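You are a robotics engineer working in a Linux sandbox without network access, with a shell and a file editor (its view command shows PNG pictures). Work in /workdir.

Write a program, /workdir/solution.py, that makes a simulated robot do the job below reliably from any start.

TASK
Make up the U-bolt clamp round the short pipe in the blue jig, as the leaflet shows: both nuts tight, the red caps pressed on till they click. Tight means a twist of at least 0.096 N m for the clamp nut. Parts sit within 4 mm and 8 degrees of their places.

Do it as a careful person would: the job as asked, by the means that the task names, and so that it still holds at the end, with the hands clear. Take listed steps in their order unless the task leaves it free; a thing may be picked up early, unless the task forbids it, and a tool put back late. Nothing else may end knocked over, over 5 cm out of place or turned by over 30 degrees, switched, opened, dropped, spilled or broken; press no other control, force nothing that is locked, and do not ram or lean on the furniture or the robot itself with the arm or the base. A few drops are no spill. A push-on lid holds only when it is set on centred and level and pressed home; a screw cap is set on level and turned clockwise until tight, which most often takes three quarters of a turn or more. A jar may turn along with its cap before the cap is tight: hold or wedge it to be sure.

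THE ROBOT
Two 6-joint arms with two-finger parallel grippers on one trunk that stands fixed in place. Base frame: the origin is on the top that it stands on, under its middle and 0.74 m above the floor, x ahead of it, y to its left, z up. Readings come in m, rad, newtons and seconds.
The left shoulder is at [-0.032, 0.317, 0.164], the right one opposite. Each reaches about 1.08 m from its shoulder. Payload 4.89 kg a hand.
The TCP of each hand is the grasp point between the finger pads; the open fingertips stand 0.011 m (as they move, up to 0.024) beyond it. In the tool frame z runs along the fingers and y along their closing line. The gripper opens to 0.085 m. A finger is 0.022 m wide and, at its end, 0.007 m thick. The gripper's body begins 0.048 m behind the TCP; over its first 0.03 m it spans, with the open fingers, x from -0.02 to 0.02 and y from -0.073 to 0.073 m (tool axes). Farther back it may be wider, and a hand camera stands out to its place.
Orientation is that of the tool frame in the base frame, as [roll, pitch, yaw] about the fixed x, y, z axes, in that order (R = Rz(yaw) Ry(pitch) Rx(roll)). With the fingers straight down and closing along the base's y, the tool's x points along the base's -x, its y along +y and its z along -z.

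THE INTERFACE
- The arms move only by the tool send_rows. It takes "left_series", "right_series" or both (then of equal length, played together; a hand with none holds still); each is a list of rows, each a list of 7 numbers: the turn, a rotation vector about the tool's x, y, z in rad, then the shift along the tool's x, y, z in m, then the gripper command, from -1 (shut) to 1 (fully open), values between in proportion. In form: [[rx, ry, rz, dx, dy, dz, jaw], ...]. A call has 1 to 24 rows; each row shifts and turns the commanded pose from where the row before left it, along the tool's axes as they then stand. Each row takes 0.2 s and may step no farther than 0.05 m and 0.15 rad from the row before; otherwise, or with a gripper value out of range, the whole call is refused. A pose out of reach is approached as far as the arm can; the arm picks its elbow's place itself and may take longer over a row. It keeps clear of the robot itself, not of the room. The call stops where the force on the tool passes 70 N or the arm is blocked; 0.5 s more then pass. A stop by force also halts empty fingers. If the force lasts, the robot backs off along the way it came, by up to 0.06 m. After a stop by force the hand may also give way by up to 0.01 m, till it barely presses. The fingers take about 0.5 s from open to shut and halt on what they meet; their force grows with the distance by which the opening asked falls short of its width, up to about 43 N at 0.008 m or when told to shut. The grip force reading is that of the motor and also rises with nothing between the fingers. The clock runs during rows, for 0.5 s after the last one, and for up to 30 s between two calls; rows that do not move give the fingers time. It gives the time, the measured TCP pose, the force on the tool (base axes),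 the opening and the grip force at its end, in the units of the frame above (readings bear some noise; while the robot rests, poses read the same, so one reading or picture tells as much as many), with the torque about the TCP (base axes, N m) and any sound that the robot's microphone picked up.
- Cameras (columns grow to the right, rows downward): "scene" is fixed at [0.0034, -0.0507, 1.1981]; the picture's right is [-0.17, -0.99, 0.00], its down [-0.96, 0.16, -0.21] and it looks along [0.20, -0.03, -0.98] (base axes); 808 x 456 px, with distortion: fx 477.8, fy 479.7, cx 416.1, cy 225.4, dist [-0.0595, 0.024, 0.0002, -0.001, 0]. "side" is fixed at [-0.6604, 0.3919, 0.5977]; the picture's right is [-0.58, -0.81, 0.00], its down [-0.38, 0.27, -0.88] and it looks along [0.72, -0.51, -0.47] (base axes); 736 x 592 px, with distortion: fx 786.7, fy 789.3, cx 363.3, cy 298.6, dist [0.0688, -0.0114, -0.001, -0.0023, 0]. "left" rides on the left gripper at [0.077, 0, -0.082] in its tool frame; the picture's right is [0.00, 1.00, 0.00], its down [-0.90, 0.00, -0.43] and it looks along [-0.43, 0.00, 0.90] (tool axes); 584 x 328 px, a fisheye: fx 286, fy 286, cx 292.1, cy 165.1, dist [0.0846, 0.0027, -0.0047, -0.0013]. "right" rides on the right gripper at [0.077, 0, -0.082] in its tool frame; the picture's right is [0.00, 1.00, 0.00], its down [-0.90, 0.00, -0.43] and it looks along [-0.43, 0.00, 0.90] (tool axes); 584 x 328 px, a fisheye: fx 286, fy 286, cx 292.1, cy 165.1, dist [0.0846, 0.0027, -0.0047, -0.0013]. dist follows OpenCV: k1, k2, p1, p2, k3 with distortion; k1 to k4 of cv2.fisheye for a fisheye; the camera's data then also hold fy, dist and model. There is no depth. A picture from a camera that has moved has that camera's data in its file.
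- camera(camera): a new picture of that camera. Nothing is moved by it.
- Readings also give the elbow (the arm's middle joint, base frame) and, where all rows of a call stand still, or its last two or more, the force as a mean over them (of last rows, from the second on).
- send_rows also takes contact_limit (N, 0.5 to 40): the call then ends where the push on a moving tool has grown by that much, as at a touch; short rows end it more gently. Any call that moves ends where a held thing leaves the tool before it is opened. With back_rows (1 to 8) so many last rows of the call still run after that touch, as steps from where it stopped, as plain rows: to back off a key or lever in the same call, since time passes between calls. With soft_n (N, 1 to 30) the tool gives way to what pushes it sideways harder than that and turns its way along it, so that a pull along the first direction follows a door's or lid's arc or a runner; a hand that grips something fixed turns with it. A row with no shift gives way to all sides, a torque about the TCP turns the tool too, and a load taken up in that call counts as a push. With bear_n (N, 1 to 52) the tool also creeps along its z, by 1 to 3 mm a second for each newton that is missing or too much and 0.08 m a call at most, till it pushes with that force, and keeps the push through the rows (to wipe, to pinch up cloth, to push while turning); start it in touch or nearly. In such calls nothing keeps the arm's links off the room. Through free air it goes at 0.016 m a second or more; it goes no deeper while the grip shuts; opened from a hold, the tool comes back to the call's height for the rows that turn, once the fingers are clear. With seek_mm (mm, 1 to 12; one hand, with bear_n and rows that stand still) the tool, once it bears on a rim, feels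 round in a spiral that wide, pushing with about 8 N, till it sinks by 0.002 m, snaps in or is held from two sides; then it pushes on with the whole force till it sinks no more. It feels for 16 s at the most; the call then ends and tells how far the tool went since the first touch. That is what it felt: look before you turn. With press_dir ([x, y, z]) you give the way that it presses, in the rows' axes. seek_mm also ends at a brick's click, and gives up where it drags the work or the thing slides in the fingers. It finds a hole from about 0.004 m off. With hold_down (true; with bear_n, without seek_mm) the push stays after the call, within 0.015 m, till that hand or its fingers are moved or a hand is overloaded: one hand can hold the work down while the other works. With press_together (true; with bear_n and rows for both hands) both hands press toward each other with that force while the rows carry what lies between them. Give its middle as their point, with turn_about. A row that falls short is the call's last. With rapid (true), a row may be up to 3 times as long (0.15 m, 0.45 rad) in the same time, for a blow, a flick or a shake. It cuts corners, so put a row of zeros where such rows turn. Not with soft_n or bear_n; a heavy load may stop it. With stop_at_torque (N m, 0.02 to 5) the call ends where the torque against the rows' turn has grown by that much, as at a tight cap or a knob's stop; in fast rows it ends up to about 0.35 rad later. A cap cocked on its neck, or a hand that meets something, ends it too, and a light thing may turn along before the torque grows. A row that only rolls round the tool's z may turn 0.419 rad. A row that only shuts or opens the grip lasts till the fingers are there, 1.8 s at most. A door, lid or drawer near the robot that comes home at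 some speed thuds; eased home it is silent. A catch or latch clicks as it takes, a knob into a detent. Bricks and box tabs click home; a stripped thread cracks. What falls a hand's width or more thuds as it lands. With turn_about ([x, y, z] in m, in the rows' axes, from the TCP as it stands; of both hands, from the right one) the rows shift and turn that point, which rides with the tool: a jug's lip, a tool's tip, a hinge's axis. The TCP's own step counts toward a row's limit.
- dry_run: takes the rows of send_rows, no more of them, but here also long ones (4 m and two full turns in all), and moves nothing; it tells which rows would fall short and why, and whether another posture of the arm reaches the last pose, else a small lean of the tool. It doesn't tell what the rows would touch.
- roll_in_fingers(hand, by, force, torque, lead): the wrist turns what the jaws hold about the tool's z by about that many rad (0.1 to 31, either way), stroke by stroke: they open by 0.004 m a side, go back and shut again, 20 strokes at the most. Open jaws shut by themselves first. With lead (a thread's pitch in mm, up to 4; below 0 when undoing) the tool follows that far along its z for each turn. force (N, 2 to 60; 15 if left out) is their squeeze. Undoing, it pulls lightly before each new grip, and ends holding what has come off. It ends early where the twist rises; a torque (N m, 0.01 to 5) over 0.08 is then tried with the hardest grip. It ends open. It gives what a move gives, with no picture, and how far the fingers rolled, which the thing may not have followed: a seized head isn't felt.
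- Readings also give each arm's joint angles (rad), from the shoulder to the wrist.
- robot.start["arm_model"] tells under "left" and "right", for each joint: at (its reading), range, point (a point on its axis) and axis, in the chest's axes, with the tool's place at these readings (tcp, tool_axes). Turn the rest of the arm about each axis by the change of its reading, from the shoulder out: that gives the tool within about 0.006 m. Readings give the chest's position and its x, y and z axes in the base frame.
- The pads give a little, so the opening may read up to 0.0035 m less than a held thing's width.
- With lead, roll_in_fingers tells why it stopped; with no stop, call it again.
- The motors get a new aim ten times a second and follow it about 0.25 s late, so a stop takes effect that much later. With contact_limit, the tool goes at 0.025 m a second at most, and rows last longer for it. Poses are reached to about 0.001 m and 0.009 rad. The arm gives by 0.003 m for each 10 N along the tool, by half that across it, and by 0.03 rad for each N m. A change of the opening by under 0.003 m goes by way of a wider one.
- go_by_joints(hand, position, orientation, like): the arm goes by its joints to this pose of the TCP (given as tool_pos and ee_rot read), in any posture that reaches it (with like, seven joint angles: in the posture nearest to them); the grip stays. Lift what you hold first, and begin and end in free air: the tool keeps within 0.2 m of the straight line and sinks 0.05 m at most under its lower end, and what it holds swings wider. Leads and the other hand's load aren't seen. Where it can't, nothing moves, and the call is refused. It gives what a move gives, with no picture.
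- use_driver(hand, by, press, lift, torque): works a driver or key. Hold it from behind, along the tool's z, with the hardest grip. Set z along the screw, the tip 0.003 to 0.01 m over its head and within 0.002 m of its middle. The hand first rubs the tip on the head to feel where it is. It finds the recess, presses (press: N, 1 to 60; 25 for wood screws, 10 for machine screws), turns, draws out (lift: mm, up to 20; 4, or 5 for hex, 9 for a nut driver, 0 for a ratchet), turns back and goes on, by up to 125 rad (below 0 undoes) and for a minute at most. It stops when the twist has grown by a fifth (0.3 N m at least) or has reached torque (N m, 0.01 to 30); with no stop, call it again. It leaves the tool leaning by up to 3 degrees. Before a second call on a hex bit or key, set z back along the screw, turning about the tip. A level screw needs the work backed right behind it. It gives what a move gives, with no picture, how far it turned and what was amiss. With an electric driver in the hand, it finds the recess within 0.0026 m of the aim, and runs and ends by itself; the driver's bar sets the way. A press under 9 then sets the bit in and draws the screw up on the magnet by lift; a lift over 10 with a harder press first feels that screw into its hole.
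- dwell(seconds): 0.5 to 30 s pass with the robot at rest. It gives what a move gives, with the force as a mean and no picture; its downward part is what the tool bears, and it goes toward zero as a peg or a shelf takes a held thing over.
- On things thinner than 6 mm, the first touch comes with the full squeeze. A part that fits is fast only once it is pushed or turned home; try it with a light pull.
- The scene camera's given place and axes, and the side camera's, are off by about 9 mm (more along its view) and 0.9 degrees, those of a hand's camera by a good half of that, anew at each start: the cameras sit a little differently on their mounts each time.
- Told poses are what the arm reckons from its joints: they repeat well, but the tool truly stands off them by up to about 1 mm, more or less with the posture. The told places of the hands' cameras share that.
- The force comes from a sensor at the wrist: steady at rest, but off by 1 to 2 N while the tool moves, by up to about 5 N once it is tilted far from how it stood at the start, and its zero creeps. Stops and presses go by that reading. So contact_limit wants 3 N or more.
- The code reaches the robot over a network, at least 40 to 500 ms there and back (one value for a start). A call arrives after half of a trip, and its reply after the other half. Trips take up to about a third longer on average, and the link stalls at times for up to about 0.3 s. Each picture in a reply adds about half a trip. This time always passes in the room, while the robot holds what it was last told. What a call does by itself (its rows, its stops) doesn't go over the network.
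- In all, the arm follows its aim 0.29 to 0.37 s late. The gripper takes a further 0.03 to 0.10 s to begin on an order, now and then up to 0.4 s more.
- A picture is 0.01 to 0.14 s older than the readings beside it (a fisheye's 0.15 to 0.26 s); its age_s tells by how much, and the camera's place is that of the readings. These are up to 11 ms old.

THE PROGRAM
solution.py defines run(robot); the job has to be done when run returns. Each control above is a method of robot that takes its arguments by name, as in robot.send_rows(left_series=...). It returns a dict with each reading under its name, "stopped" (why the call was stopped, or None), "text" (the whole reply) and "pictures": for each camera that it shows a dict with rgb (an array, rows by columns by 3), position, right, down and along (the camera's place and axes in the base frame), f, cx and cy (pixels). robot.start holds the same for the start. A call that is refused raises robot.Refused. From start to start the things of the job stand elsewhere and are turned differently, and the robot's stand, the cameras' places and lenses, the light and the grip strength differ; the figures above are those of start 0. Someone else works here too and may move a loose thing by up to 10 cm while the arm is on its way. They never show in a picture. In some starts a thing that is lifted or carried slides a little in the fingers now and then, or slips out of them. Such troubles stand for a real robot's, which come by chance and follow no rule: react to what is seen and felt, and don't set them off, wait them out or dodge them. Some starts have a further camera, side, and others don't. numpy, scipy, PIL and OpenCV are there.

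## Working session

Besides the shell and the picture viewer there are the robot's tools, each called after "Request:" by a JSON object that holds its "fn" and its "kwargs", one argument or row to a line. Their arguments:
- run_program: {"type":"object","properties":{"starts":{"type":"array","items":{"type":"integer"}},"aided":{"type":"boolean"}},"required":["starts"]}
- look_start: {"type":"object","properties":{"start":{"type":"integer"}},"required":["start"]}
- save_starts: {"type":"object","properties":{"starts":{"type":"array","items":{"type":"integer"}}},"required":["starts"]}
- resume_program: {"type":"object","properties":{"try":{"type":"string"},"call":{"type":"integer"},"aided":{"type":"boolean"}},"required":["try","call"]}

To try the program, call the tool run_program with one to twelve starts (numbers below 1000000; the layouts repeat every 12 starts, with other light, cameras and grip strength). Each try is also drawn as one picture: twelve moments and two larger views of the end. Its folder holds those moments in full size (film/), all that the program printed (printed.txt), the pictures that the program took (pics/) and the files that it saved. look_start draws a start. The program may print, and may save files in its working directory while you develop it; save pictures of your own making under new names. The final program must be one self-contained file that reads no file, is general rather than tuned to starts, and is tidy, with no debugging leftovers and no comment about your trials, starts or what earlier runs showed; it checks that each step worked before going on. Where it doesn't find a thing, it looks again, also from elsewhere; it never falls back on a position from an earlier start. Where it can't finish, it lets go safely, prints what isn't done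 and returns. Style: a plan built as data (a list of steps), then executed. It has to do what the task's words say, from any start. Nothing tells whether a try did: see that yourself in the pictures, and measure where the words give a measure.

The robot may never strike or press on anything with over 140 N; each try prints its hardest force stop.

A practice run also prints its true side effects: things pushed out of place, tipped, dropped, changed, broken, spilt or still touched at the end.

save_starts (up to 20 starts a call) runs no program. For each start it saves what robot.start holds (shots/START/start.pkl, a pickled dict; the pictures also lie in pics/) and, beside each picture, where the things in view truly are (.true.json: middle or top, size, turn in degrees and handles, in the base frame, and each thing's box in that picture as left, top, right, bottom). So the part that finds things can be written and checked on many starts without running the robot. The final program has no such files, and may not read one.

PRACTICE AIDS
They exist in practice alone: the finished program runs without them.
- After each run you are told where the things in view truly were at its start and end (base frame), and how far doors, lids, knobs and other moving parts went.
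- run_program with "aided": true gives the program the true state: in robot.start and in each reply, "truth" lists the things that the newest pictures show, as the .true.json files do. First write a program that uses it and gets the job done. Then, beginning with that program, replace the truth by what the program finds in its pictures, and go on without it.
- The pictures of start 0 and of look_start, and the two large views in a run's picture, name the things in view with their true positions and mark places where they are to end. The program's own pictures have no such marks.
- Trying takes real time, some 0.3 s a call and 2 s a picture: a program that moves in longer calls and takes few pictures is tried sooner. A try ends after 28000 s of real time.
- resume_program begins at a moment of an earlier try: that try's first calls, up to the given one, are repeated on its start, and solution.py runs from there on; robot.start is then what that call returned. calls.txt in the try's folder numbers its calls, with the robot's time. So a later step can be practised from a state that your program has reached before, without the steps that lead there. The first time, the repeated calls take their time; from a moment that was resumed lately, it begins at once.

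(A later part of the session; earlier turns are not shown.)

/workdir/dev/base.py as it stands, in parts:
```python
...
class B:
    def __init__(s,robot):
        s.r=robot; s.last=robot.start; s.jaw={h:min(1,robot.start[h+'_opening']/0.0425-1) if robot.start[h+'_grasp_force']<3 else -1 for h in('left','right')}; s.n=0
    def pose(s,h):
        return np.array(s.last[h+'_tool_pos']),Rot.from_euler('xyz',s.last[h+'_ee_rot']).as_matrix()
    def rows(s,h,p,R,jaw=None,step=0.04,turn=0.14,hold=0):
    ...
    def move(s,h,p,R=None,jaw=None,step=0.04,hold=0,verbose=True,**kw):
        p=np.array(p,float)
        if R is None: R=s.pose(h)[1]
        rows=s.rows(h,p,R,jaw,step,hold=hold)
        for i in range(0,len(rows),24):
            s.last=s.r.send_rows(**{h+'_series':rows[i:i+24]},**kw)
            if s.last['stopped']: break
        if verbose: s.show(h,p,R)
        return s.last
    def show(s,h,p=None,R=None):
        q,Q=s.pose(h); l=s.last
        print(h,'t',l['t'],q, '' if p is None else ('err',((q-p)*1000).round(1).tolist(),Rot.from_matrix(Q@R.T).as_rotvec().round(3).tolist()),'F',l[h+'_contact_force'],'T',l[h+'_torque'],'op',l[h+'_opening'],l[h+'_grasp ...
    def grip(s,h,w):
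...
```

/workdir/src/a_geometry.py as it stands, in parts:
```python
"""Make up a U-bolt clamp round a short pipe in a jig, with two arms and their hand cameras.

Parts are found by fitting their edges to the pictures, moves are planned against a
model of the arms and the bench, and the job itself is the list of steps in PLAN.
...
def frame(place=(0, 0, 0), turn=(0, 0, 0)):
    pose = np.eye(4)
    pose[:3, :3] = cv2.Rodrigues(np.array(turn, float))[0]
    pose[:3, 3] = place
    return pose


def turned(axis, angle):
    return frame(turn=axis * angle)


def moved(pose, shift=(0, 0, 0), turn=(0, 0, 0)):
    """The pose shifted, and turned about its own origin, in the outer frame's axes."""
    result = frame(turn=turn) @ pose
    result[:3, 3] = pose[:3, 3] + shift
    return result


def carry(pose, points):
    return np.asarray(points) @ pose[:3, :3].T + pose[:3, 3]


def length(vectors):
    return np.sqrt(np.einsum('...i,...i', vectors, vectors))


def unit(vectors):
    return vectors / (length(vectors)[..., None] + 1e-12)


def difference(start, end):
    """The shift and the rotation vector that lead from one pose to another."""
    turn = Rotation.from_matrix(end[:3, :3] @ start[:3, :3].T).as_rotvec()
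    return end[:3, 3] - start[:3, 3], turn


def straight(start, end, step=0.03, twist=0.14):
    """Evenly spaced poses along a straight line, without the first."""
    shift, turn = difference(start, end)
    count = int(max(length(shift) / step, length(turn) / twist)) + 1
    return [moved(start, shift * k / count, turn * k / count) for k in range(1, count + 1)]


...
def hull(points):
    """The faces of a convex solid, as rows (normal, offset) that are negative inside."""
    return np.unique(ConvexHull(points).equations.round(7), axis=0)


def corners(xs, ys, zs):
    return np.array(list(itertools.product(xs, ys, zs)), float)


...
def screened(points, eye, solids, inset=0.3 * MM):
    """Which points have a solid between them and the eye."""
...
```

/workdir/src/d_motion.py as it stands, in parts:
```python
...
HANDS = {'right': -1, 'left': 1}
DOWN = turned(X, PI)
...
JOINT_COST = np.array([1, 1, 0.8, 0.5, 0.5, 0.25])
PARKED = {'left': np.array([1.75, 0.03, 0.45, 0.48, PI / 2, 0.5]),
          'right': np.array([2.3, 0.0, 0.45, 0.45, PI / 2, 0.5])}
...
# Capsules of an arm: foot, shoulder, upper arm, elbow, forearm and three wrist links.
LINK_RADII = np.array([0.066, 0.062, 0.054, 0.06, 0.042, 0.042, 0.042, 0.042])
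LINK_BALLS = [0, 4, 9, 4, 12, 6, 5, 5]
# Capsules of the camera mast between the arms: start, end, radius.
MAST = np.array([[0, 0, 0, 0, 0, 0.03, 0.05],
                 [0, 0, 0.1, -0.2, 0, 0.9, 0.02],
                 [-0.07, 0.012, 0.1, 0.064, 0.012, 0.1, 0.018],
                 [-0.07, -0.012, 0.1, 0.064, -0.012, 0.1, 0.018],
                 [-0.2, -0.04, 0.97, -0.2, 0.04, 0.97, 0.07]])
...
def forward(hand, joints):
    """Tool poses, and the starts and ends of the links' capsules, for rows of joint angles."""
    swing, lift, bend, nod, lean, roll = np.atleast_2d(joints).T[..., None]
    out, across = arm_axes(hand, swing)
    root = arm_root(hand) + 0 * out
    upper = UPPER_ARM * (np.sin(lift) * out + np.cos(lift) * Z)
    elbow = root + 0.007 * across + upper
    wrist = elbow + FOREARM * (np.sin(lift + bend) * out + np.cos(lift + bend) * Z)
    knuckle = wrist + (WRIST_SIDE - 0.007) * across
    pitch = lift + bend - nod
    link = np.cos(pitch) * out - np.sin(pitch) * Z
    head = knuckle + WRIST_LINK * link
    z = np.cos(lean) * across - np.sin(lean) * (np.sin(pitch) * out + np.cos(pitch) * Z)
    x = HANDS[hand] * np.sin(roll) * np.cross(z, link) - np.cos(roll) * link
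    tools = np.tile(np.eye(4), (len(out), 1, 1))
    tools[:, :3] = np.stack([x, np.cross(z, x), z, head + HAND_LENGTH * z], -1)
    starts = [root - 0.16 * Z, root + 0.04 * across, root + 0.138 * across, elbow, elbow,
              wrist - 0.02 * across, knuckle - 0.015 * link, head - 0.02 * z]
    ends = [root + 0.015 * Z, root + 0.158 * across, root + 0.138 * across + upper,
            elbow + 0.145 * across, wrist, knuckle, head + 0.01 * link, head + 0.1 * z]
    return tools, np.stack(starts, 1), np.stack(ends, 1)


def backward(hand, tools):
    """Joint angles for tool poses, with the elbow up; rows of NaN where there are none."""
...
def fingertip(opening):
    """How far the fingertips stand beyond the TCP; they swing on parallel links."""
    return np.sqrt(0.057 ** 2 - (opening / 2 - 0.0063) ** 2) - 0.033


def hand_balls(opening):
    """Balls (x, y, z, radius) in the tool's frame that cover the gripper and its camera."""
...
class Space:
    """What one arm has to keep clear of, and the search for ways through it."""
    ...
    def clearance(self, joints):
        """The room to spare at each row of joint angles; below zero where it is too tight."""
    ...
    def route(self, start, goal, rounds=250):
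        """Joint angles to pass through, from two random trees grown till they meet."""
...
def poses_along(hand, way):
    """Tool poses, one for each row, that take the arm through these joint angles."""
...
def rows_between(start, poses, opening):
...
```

```bash
cd /workdir; cat > src/b_shapes.py <<'E'
# ---------------------------------------------------------------- the things

class Shape:
    """What a thing looks like: its edges, its round bars and the solids that it fills."""

    def __init__(self):
        self.edges = np.zeros((0, 6))
        self.bars = np.zeros((0, 7))
        self.vertices = np.zeros((0, 3))
        self.solids = []

    def line(self, start, end, spacing=4):
        self.edges = np.vstack([self.edges, self.sampled(start, end, spacing)])
        return self

    @staticmethod
    def sampled(start, end, spacing):
        run = np.subtract(end, start, dtype=float)
        count = max(2, round(length(run) / spacing))
        points = start + run * np.linspace(0, 1, count + 2)[1:-1, None]
        return np.hstack([points * MM, np.tile(unit(run), (count, 1))])

    def loop(self, points, spacing=4):
        for start, end in zip(points, np.roll(points, 1, axis=0)):
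            self.line(start, end, spacing)
        return self

    def rectangle(self, xs, ys, z, spacing=4):
        return self.loop(corners(xs, ys, [z])[[0, 1, 3, 2]], spacing)

    def ring(self, centre, radius, axis=Z, count=20):
        points = circle(centre, radius, axis, count)
        tangents = unit(np.cross(axis, points - centre))
        self.edges = np.vstack([self.edges, np.hstack([points * MM, tangents])])
        return self

    def solid(self, points):
        self.vertices = np.vstack([self.vertices, points * MM])
        self.solids.append(hull(points * MM))
        return self

    def bar(self, start, end, radius, spacing=4):
        axis = unit(np.subtract(end, start, dtype=float))
        spine = self.sampled(start, end, spacing)
        for side in (-1, 1):
            self.bars = np.vstack([self.bars, np.insert(spine, 6, side * radius * MM, axis=1)])
        return self.solid(np.vstack([circle(end, radius, axis), circle(start, radius, axis)]))

    def solids_at(self, pose):
        return [faces @ inverse(pose) for faces in self.solids]

    def outline(self, eye):
        """Points and directions of the edges that show from the eye (in the shape's frame)."""
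        spine, axis, radius = self.bars[:, :3], self.bars[:, 3:6], self.bars[:, 6:]
        across = np.cross(axis, eye - spine)
        lean = (radius / length(across)[:, None]).clip(-1, 1)
        rim = np.sqrt(1 - lean ** 2) * unit(across) + lean * np.cross(unit(across), axis)
        edges = np.vstack([self.edges, np.hstack([spine + radius * rim, axis])])
        edges = edges[~screened(edges[:, :3], eye, self.solids)]
        return edges[:, :3], edges[:, 3:]


def circle(centre, radius, axis=Z, count=12):
    first = Y if abs(axis[0]) > 0.9 else unit(X - axis[0] * axis)
    angles = np.arange(count)[:, None] * 2 * PI / count
    return centre + radius * (np.cos(angles) * first + np.sin(angles) * np.cross(axis, first))


def jig_shape():
    shape = Shape().solid(corners((-42, 42), (-56, 56), (0, 8)))
    for s in (-1, 1):
        shape.line((42 * s, -56, 8), (42 * s, 56, 8)).line((-12, 78 * s, 4), (12, 78 * s, 4))
        shape.line((-14, 46 * s, 58), (14, 46 * s, 58), 3).ring((0, 68 * s, 8), 5, count=12)
        shape.line((36 * s, -12, 20.5), (36 * s, 12, 20.5))
        shape.solid(corners((-14, 14), (23.3 * s, 46 * s), (8, 58)))
        shape.solid(corners((8 * s, 36 * s), (-12, 12), (8, 20.5)))
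        for r in (-1, 1):
            shape.line((12 * r, 56 * s, 8), (42 * r, 56 * s, 8))
            shape.line((12 * r, 56 * s, 4), (12 * r, 78 * s, 4))
            shape.line((14 * r, 23.3 * s, 58), (14 * r, 46 * s, 58), 3)
            shape.line((8 * s, 12 * r, 20.5), (36 * s, 12 * r, 20.5))
    return shape


def ubolt_shape():
    shape = Shape()
    bend = [(0, 29 * np.cos(a), 35 - 29 * np.sin(a)) for a in np.linspace(0, PI, 11)]
    for start, end in zip(bend, bend[1:]):
        shape.bar(start, end, 6)
    for y in (-29, 29):
        shape.bar((0, y, 35), (0, y, 88), 6).ring((0, y, 89), 4.8).ring((0, y, 88), 5.9)
    return shape


def holder_shape():
    shape = Shape().rectangle((-35, 35), (-60, 60), 7).solid(corners((-35, 35), (-60, 60), (0, 7)))
    for s in (-1, 1):
        shape.solid(corners((-14, 14), (23.3 * s, 46 * s), (7, 51)))
    return shape


def board_shape():
    shape = Shape().rectangle((-30, 30), (-58, 58), 12)
    shape.solid(corners((-30, 30), (-58, 58), (0, 12)))
    for y in (-28, 28):
        shape.solid(np.vstack([circle((0, y, z), 9) for z in (12, 26)]))
    return shape


def pipe_shape():
    shape = Shape().bar((-42, 0, 21), (42, 0, 21), 21, 5)
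    return shape.ring((-42, 0, 21), 21, X, 24).ring((42, 0, 21), 21, X, 24)


def saddle_shape():
    shape = Shape().rectangle((-42, 42), (-13, 13), 16.5)
    shape.solid(corners((-42, 42), (-13, 13), (8.5, 16.5)))
    shape.solid(corners((-20, 20), (-13, 13), (0, 8.5)))
    return shape.ring((-29, 0, 16.5), 7).ring((29, 0, 16.5), 7)


def washer_shape():
    shape = Shape().ring((0, 0, 2.5), 12, count=28).ring((0, 0, 2.5), 6.6)
    return shape.solid(np.vstack([circle((0, 0, z), 12) for z in (0, 2.5)]))


def nut_shape():
    shape = Shape().ring((0, 0, 10), 5.5).loop(circle((0, 0, 9.3), 10.97, count=6), 2.2)
    return shape.solid(np.vstack([circle((0, 0, z), 10.97, count=6) for z in (0, 9.3)]))


def cap_shape():
    return Shape().bar((0, 0, 0), (0, 0, 15), 8).ring((0, 0, 15), 8).ring((0, 0, 0), 8)


E
cat > src/c_vision.py <<'E'
# ---------------------------------------------------------------- seeing

class View:
    """A picture from a hand's camera, with where the hand was when it took it."""

    def __init__(self, picture, arm, tool, fingers):
        self.lens = picture
        self.arm, self.tool, self.fingers = arm, tool, fingers
        self.rgb = cv2.GaussianBlur(picture['rgb'].astype(np.float32), (0, 0), 0.7)
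        self.size = np.array(self.rgb.shape[1::-1])

    @property
    def camera(self):
        return self.tool @ self.arm.mount

    @property
    def eye(self):
        return self.camera[:3, 3]

    def spread(self, angle):
        """How far from the picture's middle a ray at this angle falls, in focal lengths."""
        k = np.append(self.lens.get('dist', []), np.zeros(5))
        if self.lens.get('model') == 'fisheye':
            return angle * np.polyval([k[3], k[2], k[1], k[0], 1], angle ** 2)
        slope = np.tan(angle)
        return slope * np.polyval([k[4], k[1], k[0], 1], slope ** 2)

    def project(self, points):
        local = carry(inverse(self.camera), points)
        aside = length(local[..., :2]) + 1e-12
        scale = self.spread(np.arctan2(aside, local[..., 2]).clip(0, 1.4)) / aside
        focus = self.lens['f'], self.lens.get('fy', self.lens['f'])
        return local[..., :2] * scale[..., None] * focus + (self.lens['cx'], self.lens['cy'])

    def shows(self, points, screens=()):
        pixels = self.project(points)
        inside = ((pixels > 2) & (pixels < self.size - 3)).all(-1)
        return inside & ~screened(points, self.eye, [*self.fingers, *screens])

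    def outline(self, shape, pose, screens=()):
        """The shape's visible edge points, and the edges' normals in the picture."""
        points, tangents = shape.outline(carry(inverse(pose), self.eye))
        seen = self.shows(carry(pose, points), screens)
        points, tangents = points[seen], tangents[seen]
        run = self.project(carry(pose, points + MM * tangents)) - self.project(carry(pose, points))
        return points, unit(run[:, ::-1] * (1, -1))

    def matches(self, shape, pose, reach, screens=()):
        """For each edge point, the nearest clear edge of the picture within reach (pixels)."""
        points, normals = self.outline(shape, pose, screens)
        if not len(points):
            return points, normals, normals, np.zeros(0)
        pixels = self.project(carry(pose, points))
        steps = np.arange(-reach - 1, reach + 1.01, 0.5)
        grid = (pixels[:, None] + steps[:, None] * normals[:, None]).astype(np.float32)
        profile = cv2.remap(self.rgb, grid, None, cv2.INTER_CUBIC, borderMode=cv2.BORDER_REPLICATE)
        slope = length(profile[:, 2:] - profile[:, :-2])
        before, peak, after = slope[:, :-2], slope[:, 1:-1], slope[:, 2:]
        offset = steps[2:-2] + (before - after) / np.minimum(before - 2 * peak + after, -1e-6) / 4
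        strength = np.where((peak >= before) & (peak >= after), peak, 0)
        best = np.arange(len(points)), (strength * np.exp(-(steps[2:-2] / reach) ** 2)).argmax(1)
        weights = strength[best] ** 2 / (strength[best] ** 2 + 8.0 ** 2)
        return points, normals, pixels + offset[best].clip(-9, 9)[:, None] * normals, weights


def nudged(pose, change, axes):
    return moved(pose, axes @ change[:3], axes @ change[3:])


def misfit(view, pose, matches):
    points, normals, targets, _ = matches
    return ((view.project(carry(pose, points)) - targets) * normals).sum(1)


def fit(shape, guess, views, slack, screens=(), axes=np.eye(3), reaches=(4, 2.5, 1.5)):
    """The pose near the guess that best lays the shape's edges on the pictures' edges.

    slack gives the likely error of the guess along and about the axes; 0 holds it.
    Also returns the share of the edges that were found where they should be.
    """
    spans = np.diag(slack)[:, np.nonzero(slack)[0]]
    state = np.zeros(spans.shape[1])

    def errors(values, found):
        pose = nudged(guess, spans @ values, axes)
        return np.concatenate([misfit(v, pose, m) * m[3] for v, m in found] + [0.2 * values])

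    pose = guess
    for reach in reaches:
        found = [(view, view.matches(shape, pose, reach, screens)) for view in views]
        state = least_squares(errors, state, args=(found,), loss='cauchy', f_scale=reach / 3,
                              max_nfev=12).x
        pose = nudged(guess, spans @ state, axes)
    hits = np.concatenate([m[3] * (np.abs(misfit(v, pose, m)) < 1) for v, m in found])
    return pose, hits.sum() / (len(hits) + 2)


E
python3 - <<'E'
import re
s=open('/workdir/src/d_motion.py').read()
s=s.replace("LINK_RADII = np.array([0.066, 0.062, 0.054,","LINK_RADII = np.array([0.086, 0.066, 0.058,").replace("[0, 0, 0, 0, 0, 0.03, 0.05]","[0, 0, 0, 0, 0, 0.035, 0.052]")
open('/workdir/src/d_motion.py','w').write(s)
E
cat > dev/mech.py <<'E'
import pickle,time
for f in 'a_geometry b_shapes c_vision d_motion'.split(): exec(compile(open(f'/workdir/src/{f}.py').read(),f,'exec'))
np.set_printoptions(precision=4,suppress=True,linewidth=200)
SH={'jig':jig_shape(),'u-bolt':ubolt_shape(),'short pipe':pipe_shape(),'saddle':saddle_shape(),'clamp washer':washer_shape(),'clamp nut':nut_shape(),'red thread cap':cap_shape(),'black holder':holder_shape(),'washer board':board_shape()}
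def fingers(op):
    half,tip=op/2,fingertip(op)
    return [hull(np.vstack([corners((-.012,.012),(s*half,s*(half+.009)),[tip+.001]),corners((-.012,.012),(s*half,s*(half+.035)),[-.04])])) for s in(-1,1)]
class Cell:
    def __init__(s,robot):
        s.robot=robot; s.last=robot.start; s.n=0; s.truth=robot.start.get('truth',[]); s.arms={h:Arm(s,h) for h in HANDS}; s.wall=.54; s.leaf=hull(corners([.3,.7],[-.4,.3],[0,.27]))
    def true(s,name,k=0):
        t=sorted([t for t in s.truth if t['name']==name],key=lambda t:-t['centre'][1])[k]
        yaw=np.radians(t['yaw'])+(0 if name in('saddle',) else PI/2)
        return frame([*t['centre'][:2],max(0,t['foot_top_z'][0])],Z*yaw)
class Arm:
    def __init__(s,c,h):
        s.c=c; s.hand=h; s.aim=s.tool; s.opening=s.read('opening') if s.read('grasp_force')<3 else 0; s.mount=frame([.077,0,-.081])@turned(Y,-0.445)@turned(Z,PI/2)
    def read(s,k): return s.c.last[s.hand+'_'+k]
    @property
    def tool(s): return frame(s.read('tool_pos'),Rotation.from_euler('xyz',s.read('ee_rot')).as_rotvec())
    @property
    def joints(s): return np.delete(s.read('joint angles'),2)
    def show(s,tag=''):
        l=s.c.last; d=difference(s.aim,s.tool)
        print(f'#{s.c.n}',tag,s.hand[0],l['t'],s.tool[:3,3],'err',(d[0]*1000).round(1),'F',s.read('contact_force'),'T',s.read('torque'),'op',s.read('opening'),s.read('grasp_force'),l['stopped'] or '',{k:v for k,v in l.items() if not k.startswith(('left_','right_','chest')) and 'joints allow' not in k and k not in('t','stopped','text','pictures','truth','arm_model')} or '')
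    def call(s,name,**kw):
        s.c.last=getattr(s.c.robot,name)(**kw); s.c.n+=1; return s.c.last
    def send(s,poses,tag='',**kw):
        for i in range(0,len(poses),24):
            r=s.call('send_rows',**{s.hand+'_series':rows_between(s.aim,poses[i:i+24],s.opening)},**kw); s.aim=poses[i:i+24][-1]
            if r['stopped'] or 'out of reach' in r['text'] or 'bear_n' in kw: s.show(tag); s.aim=s.tool; return r
        s.show(tag); return r
    def space(s,slab=.1):
        o=[a for a in s.c.arms.values() if a is not s][0]; _,a,b=forward(o.hand,o.joints)
        return Space(s.hand,hand_balls(s.read('opening')),np.vstack([MAST,np.c_[a[0],b[0],LINK_RADII]]),[np.array([[0,-1,0,s.c.wall]]),np.array([[-1,0,0,.6]]),s.c.leaf,hull(corners([.17,.7],[-1,-.59],[0,.26]))],[np.array([[0,0,1,-slab]])],.01)
    def go(s,goal):
        if goal.shape==(4,4): goal=backward(s.hand,goal)[0]
        sp=s.space(); c=sp.clearance(goal)[0]
        if c<0: print('tight goal',c); assert c>-0.012
        s.send(poses_along(s.hand,sp.route(s.joints,goal))[1:]+[forward(s.hand,goal)[0][0]],'go')
    def glide(s,goal,step=.03,**kw): return s.send(straight(s.aim,goal,step)+[goal]*(not kw),'glide',**kw)
    def rise(s,dz,**kw): return s.glide(moved(s.aim,dz*Z),**kw)
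    def grip(s,op): s.opening=op; s.send([s.aim],'grip')
    def look(s,tag=''):
        r=s.c.robot.camera(camera=s.hand); s.c.n+=1; p=r['pictures'][s.hand]; tool=s.tool
        tool[:3,:3]=Rotation.from_matrix(np.column_stack([p['right'],p['down'],p['along']])).as_matrix()@(turned(Y,-0.445)@turned(Z,PI/2))[:3,:3].T
        pickle.dump(dict(p,tool=tool,hand=s.hand,opening=s.read('opening'),truth=r.get('truth'),mount=s.mount),open(f'v{s.c.n:03d}_{tag}.pkl','wb'))
        s.c.seen=r.get('truth')
        return View(p,s,tool,[f@inverse(tool) for f in fingers(s.read('opening'))])
def draw(view,items,name):
    k=3; im=cv2.resize(view.lens['rgb'][...,::-1],None,fx=k,fy=k,interpolation=cv2.INTER_CUBIC)
    for shape,pose in items:
        pts,_=view.outline(shape,pose)
        for u in view.project(carry(pose,pts)): cv2.circle(im,tuple(np.round((u+.5)*k-.5).astype(int).tolist()),1,(0,255,0),-1)
    cv2.imwrite(name,im)
def calibrate(arm,views,jig,screens=()):
    shape=SH['jig']; found=[]
    for v in views:
        pose,sup=max((fit(shape,moved(jig,d),[v],[.01,.01,.005,0,0,.02],screens,reaches=(8,5,3,2)) for d in corners((-.004,.004),(-.004,.004),[0])),key=lambda r:r[1]); found.append(v.matches(shape,pose,2,screens)); print('view',pose[:3,3],sup)
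    m0=arm.mount; x=np.zeros(9)
    def put(x):
        arm.mount=m0@frame(x[:3]*.004,x[3:6]*.007); return moved(jig,[x[6]*.02,x[7]*.02,0],Z*x[8]*.05)
    def err(x):
        pose=put(x); return np.concatenate([misfit(v,pose,m)*m[3] for v,m in zip(views,found)]+[.3*x])
    for r in(2,1.5,1.5):
        x=least_squares(err,x,loss='soft_l1',f_scale=.4).x; pose=put(x); found=[v.matches(shape,pose,r,screens) for v in views]
        print('cal',x[:3]*4,x[3:6]*7,pose[:3,3],x[8]*50,np.median(np.abs(err(x))))
    return pose
def over(p,z,yaw,tilt=0): return frame([p[0],p[1],z],Z*yaw)@DOWN@turned(Y,tilt)
def heading(T): return np.arctan2(T[1,0],T[0,0])
def best(arm,poses,up=.08):
    J=backward(arm.hand,poses); sp=arm.space(-1); sp.gap=.002; c=np.minimum(sp.clearance(J),sp.clearance(backward(arm.hand,[moved(p,up*Z) for p in poses])))
    cost=np.where(c>0,np.abs((J-arm.joints)*JOINT_COST).sum(1)+0.1*J[:,5]**2,99); assert cost.min()<99,c
    return int(cost.argmin())
E
cat > solution.py <<'E'
exec(compile(open('/workdir/dev/mech.py').read(),'mech','exec'))
def run(robot):
    c=Cell(robot); L,R=c.arms['left'],c.arms['right']
    t=[t for t in c.truth if t['name']=='leaflet'][0]
    c.leaf=hull(carry(frame([*t['centre'][:2],0],Z*np.radians(t['yaw']+90)),np.vstack([corners((-.0965,.0965),(-.21,.21),[0]),corners((.085,.0965),(-.21,.21),[.267])])))
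    for a in (L,R): a.rise(.37-a.aim[2,3])
    L.go(PARKED['left'])
    jig=frame([.19,-.08,0]); V=[]
    for yaw,z in[(PI,.2),(PI/2,.125),(PI,.125),(PI*1.5,.125)]:
        R.go(over(jig[:3,3],z,yaw)@frame(-.025*X)); V.append(R.look('cal'))
    jig=calibrate(R,V,jig); pickle.dump((jig,R.mount),open('cal.pkl','wb'))
    def pick(a,name,k,yaws,op,w,tipz,off=0):
        T=c.true(name,k); sh=SH[name]
        G=[turned(Z,y)@over([0,0],tipz+fingertip(w),0)@frame(-off*X) for y in yaws]; G=G[best(a,[T@g for g in G])]
        a.opening=op; H=T@G; H[2,3]=.135 if name!='u-bolt' else .14; a.go(H); v=a.look(name.split()[-1])
        scr=SH['black holder'].solids_at(c.true('black holder')) if 0 else []
        P,sup=fit(sh,T,[v],[.003,.003,0,0,0,.1*(len(yaws)<8)]); print(name,'fit-true',difference(T,P),sup); draw(v,[(sh,P)],f'o{c.n:03d}.png')
        a.glide(moved(P@G,.04*Z)); a.glide(P@G,step=.005,contact_limit=5); a.grip(0); grip=inverse(a.tool)@P
        a.rise(.03,step=.01); a.rise(max(.145,a.aim[2,3]+.06)-a.aim[2,3]); v=a.look('held')
        Q,sup=fit(sh,v.tool@grip,[v],[.003,.001,0,0,0,0],axes=v.tool[:3,:3]); print('held',difference(grip,inverse(v.tool)@Q),sup,grip[:3,3]); draw(v,[(sh,Q)],f'o{c.n:03d}.png')
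        return inverse(G)
    def place(a,name,grip,T,yaws,above,op):
        G=[T@turned(Z,y)@inverse(grip) for y in yaws]; G=G[best(a,G)]
        H=moved(G,above*Z); a.go(moved(H,max(0,.145-H[2,3])*Z)); a.look('before'); a.glide(H)
        a.glide(moved(G,-.004*Z),step=.005,contact_limit=6); a.look('down'); a.grip(op); a.rise(.14-a.aim[2,3]); a.look('after')
        for t in c.seen:
            if length(np.array(t['centre'][:2])-jig[:2,3])<.05: print(t)
    g=pick(R,'u-bolt',0,[0,PI],.085,.07,.064); place(R,'u-bolt',g,moved(jig,.008*Z),[0,PI],.055,.085)
    g=pick(R,'short pipe',0,[0,PI],.06,.042,.012,.029); place(R,'pipe',g,moved(jig,.0205*Z),[0,PI],.08,.056)
    g=pick(R,'saddle',0,[0,PI],.04,.026,.009); place(R,'saddle',g,moved(jig,.054*Z),[PI/2,-PI/2],.045,.036)
E
```

```text
(no output)
```

Request:
{"fn": "run_program", "kwargs": {
  "starts": [2],
  "aided": true
}}

```text
start 2: the program crashed; ended at 47 s after 28 calls; force stops 0; side effects: none; picture: runs/006_start2/film.png
truly, at the start (base frame, m): u-bolt middle [0.166, 0.09, 0.051], turned -87.0 degrees; short pipe middle [0.084, 0.049, 0.021], turned 2.0 degrees; saddle middle [0.305, 0.145, 0.008], turned -149.0 degrees; clamp washer middle [0.233, -0.263, 0.027], turned -99.0 degrees; clamp washer middle [0.224, -0.319, 0.027], turned -99.0 degrees; clamp nut middle [0.341, -0.142, 0.005], turned -163.0 degrees; red thread cap middle [0.307, -0.322, 0.008], turned -111.0 degrees; clamp nut middle [0.082, -0.113, 0.005], turned 88.0 degrees; red thread cap middle [0.32, -0.387, 0.008], turned 7.0 degrees; rack post middle [0.261, -0.736, 0.128], turned -90.0 degrees; rack post middle [0.261, -0.664, 0.128], turned -90.0 degrees; leaflet middle [0.484, -0.165, 0.133],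 turned -94.0 degrees; post holder middle [0.265, -0.7, 0.015], turned -90.0 degrees; yellow sign middle [0.151, -0.74, 0.03], turned -90.0 degrees; bin rail middle [0.115, -0.74, 0.033], turned -90.0 degrees; rail holder middle [0.115, -0.74, 0.012], turned -90.0 degrees
truly, at the end (base frame, m): u-bolt middle [0.19, -0.08, 0.051], turned -90.0 degrees; short pipe middle [0.084, 0.049, 0.021], turned 2.0 degrees; saddle middle [0.305, 0.145, 0.008], turned -149.0 degrees; clamp washer middle [0.233, -0.263, 0.027], turned -99.0 degrees; clamp washer middle [0.224, -0.319, 0.027], turned -99.0 degrees; clamp nut middle [0.341, -0.142, 0.005], turned -163.0 degrees; red thread cap middle [0.307, -0.322, 0.008], turned -111.0 degrees; clamp nut middle [0.082, -0.113, 0.005], turned 88.0 degrees; red thread cap middle [0.32, -0.387, 0.008], turned 7.0 degrees; black holder middle [0.167, 0.09, 0.026], turned -87.0 degrees; washer board middle [0.229, -0.291, 0.015], turned -99.0 degrees; leaflet middle [0.484, -0.165, 0.133], turned -94.0 degrees; pipe rest middle [0.2, 0.24, 0.01], turned -90.0 degrees
    , 0.0272])) 0.50616235
#15 glide r 30.5 [0.1667 0.0905 0.1288] err [-0.2 -0.1  1.6] F [0.3, 0.4, -0.7] T [-0.04, 0.01, 0.02] op 0.0852 0.0  
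#16 glide r 32.8 [0.167  0.0908 0.0891] err [0.1 0.2 1.9] F [0.0, -0.1, 0.2] T [0.0, -0.01, 0.01] op 0.0852 0.0  
#17 grip r 34.5 [0.167  0.091  0.0895] err [0.1 0.4 2.3] F [0.6, -0.1, 2.9] T [-0.08, 0.12, 0.01] op 0.0676 32.4  
#18 glide r 36.1 [0.1667 0.0903 0.1193] err [-0.2 -0.3  2.1] F [0.2, -0.4, -2.2] T [0.04, 0.04, -0.01] op 0.0676 31.6  
#19 glide r 37.4 [0.1668 0.0901 0.1793] err [-0.1 -0.5  2.1] F [0.3, 0.3, -2.3] T [-0.08, 0.04, 0.01] op 0.0676 31.4  
held (array([-0.0003,  0.0002,  0.    ]), array([-0.,  0.,  0.])) 0.49565226 [ 0.     -0.0005  0.0825]
#21 go r 39.5 [ 0.1897 -0.08    0.146 ] err [-0.1 -0.2  1. ] F [0.8, 0.0, -2.4] T [-0.01, 0.11, 0.03] op 0.0676 31.7  
#23 glide r 40.8 [ 0.1894 -0.0801  0.1446] err [-0.4 -0.3  1.4] F [0.2, 0.1, -1.9] T [-0.03, 0.04, 0.05] op 0.0676 31.5  
#24 glide r 44.1 [ 0.1903 -0.0795  0.0893] err [0.5 0.3 5.1] F [0.3, 0.0, -0.2] T [0.0, 0.0, 0.04] op 0.0676 31.9 stopped in row 12 (right hand): the force on the tool changed by as much as was asked; the commanded pose now lies on the row's line, as far along as the tool got {'stopped in row 12 (right hand)': "the force on the tool changed by as much as was asked; the commanded pose now lies on the row's line, as far along as the tool got"}
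#26 grip r 45.3 [ 0.1895 -0.0803  0.0897] err [-0.8 -0.8  0.4] F [0.8, 0.1, -0.6] T [-0.02, 0.11, 0.04] op 0.0852 0.1  
#27 glide r 46.6 [ 0.19 -0.08  0.14] err [-0.3 -0.5  0. ] F [0.8, -0.6, -1.2] T [0.07, 0.11, -0.01] op 0.0852 0.1  
{'name': 'u-bolt', 'centre': [0.19, -0.08, 0.051], 'size': [0.07, 0.012, 0.089], 'yaw': -90.0, 'tilt': 1, 'foot_top_z': [0.007, 0.096]}
Traceback (most recent call last):
  File "solution.py", line 29, in run
    g=pick(R,'short pipe',0,[0,PI],.06,.042,.012,.029); place(R,'pipe',g,moved(jig,.0205*Z),[0,PI],.08,.056)
  File "solution.py", line 14, in pick
    G=[turned(Z,y)@over([0,0],tipz+fingertip(w),0)@frame(-off*X) for y in yaws]; G=G[best(a,[T@g for g in G])]
                                                                                     ~~~~^^^^^^^^^^^^^^^^^^^^
  File "mech", line 73, in best
AssertionError: [-0.0425 -0.0147]
```

```bash
cd /workdir; cut -c1-330 runs/006_start2/printed.txt | head -70
```

```text
#1 glide l 1.3 [ 0.3843 -0.0566  0.3697] err [-0.3 -0.2 -0.3] F [-0.3, -0.1, -0.4] T [0.04, -0.06, 0.0] op 0.0852 0.1  
#2 glide r 2.5 [ 0.3063 -0.778   0.3706] err [ 0.1 -0.2  0.6] F [0.4, 0.3, -1.0] T [-0.04, 0.04, 0.01] op 0.0852 0.1  
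#4 go l 9.4 [-0.1243  0.1555  0.6932] err [-0.1  0.7 -1.3] F [0.5, -0.3, 0.0] T [0.04, 0.05, 0.0] op 0.0852 0.1  
#5 go r 14.9 [ 0.2149 -0.08    0.2018] err [-0.1 -0.   1.8] F [0.3, -0.2, -0.7] T [0.03, 0.01, 0.01] op 0.0852 0.1  
#7 go r 18.4 [ 0.1899 -0.1043  0.1265] err [-0.1  0.7  1.5] F [0.5, 0.3, -0.6] T [-0.05, 0.07, 0.03] op 0.0852 0.0  
#9 go r 21.8 [ 0.2149 -0.0798  0.1265] err [-0.1  0.2  1.5] F [0.0, -0.1, -0.5] T [0.01, -0.03, 0.01] op 0.0852 0.0  
#11 go r 25.3 [ 0.1897 -0.0549  0.127 ] err [-0.3  0.1  2. ] F [0.3, 0.1, -0.5] T [-0.01, 0.02, 0.01] op 0.0852 0.0  
view [ 0.189  -0.0833  0.0054] 0.80514747
view [ 0.1864 -0.0791  0.0051] 0.80866647
view [ 0.1886 -0.0832  0.0055] 0.76251274
view [ 0.1934 -0.0806  0.0049] 0.7771628
cal [ 2.9738 -0.617   5.192 ] [ 4.0254  2.7641 -0.9076] [ 0.1898 -0.0798  0.    ] 18.323901602313693 0.22213163200289546
cal [ 2.958  -0.505   5.2241] [ 4.5575  2.8972 -1.4654] [ 0.1898 -0.0798  0.    ] 19.169842212520685 0.21033634493534825
cal [ 2.9742 -0.5427  5.1732] [ 4.406   2.7582 -1.1207] [ 0.1898 -0.0798  0.    ] 18.82972205403245 0.21812140131311805
#13 go r 29.2 [0.1659 0.0901 0.1418] err [-0.1  0.1  1.8] F [0.3, 0.1, -1.0] T [-0.02, 0.02, 0.04] op 0.0852 0.0  
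u-bolt fit-true (array([0.0009, 0.0006, 0.    ]), array([0.    , 0.    , 0.0272])) 0.50616235
#15 glide r 30.5 [0.1667 0.0905 0.1288] err [-0.2 -0.1  1.6] F [0.3, 0.4, -0.7] T [-0.04, 0.01, 0.02] op 0.0852 0.0  
#16 glide r 32.8 [0.167  0.0908 0.0891] err [0.1 0.2 1.9] F [0.0, -0.1, 0.2] T [0.0, -0.01, 0.01] op 0.0852 0.0  
#17 grip r 34.5 [0.167  0.091  0.0895] err [0.1 0.4 2.3] F [0.6, -0.1, 2.9] T [-0.08, 0.12, 0.01] op 0.0676 32.4  
#18 glide r 36.1 [0.1667 0.0903 0.1193] err [-0.2 -0.3  2.1] F [0.2, -0.4, -2.2] T [0.04, 0.04, -0.01] op 0.0676 31.6  
#19 glide r 37.4 [0.1668 0.0901 0.1793] err [-0.1 -0.5  2.1] F [0.3, 0.3, -2.3] T [-0.08, 0.04, 0.01] op 0.0676 31.4  
held (array([-0.0003,  0.0002,  0.    ]), array([-0.,  0.,  0.])) 0.49565226 [ 0.     -0.0005  0.0825]
#21 go r 39.5 [ 0.1897 -0.08    0.146 ] err [-0.1 -0.2  1. ] F [0.8, 0.0, -2.4] T [-0.01, 0.11, 0.03] op 0.0676 31.7  
#23 glide r 40.8 [ 0.1894 -0.0801  0.1446] err [-0.4 -0.3  1.4] F [0.2, 0.1, -1.9] T [-0.03, 0.04, 0.05] op 0.0676 31.5  
#24 glide r 44.1 [ 0.1903 -0.0795  0.0893] err [0.5 0.3 5.1] F [0.3, 0.0, -0.2] T [0.0, 0.0, 0.04] op 0.0676 31.9 stopped in row 12 (right hand): the force on the tool changed by as much as was asked; the commanded pose now lies on the row's line, as far along as the tool got {'stopped in row 12 (right hand)': "the force on the 
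#26 grip r 45.3 [ 0.1895 -0.0803  0.0897] err [-0.8 -0.8  0.4] F [0.8, 0.1, -0.6] T [-0.02, 0.11, 0.04] op 0.0852 0.1  
#27 glide r 46.6 [ 0.19 -0.08  0.14] err [-0.3 -0.5  0. ] F [0.8, -0.6, -1.2] T [0.07, 0.11, -0.01] op 0.0852 0.1  
{'name': 'u-bolt', 'centre': [0.19, -0.08, 0.051], 'size': [0.07, 0.012, 0.089], 'yaw': -90.0, 'tilt': 1, 'foot_top_z': [0.007, 0.096]}
Traceback (most recent call last):
  File "solution.py", line 29, in run
    g=pick(R,'short pipe',0,[0,PI],.06,.042,.012,.029); place(R,'pipe',g,moved(jig,.0205*Z),[0,PI],.08,.056)
  File "solution.py", line 14, in pick
    G=[turned(Z,y)@over([0,0],tipz+fingertip(w),0)@frame(-off*X) for y in yaws]; G=G[best(a,[T@g for g in G])]
                                                                                     ~~~~^^^^^^^^^^^^^^^^^^^^
  File "mech", line 73, in best
AssertionError: [-0.0425 -0.0147]
```

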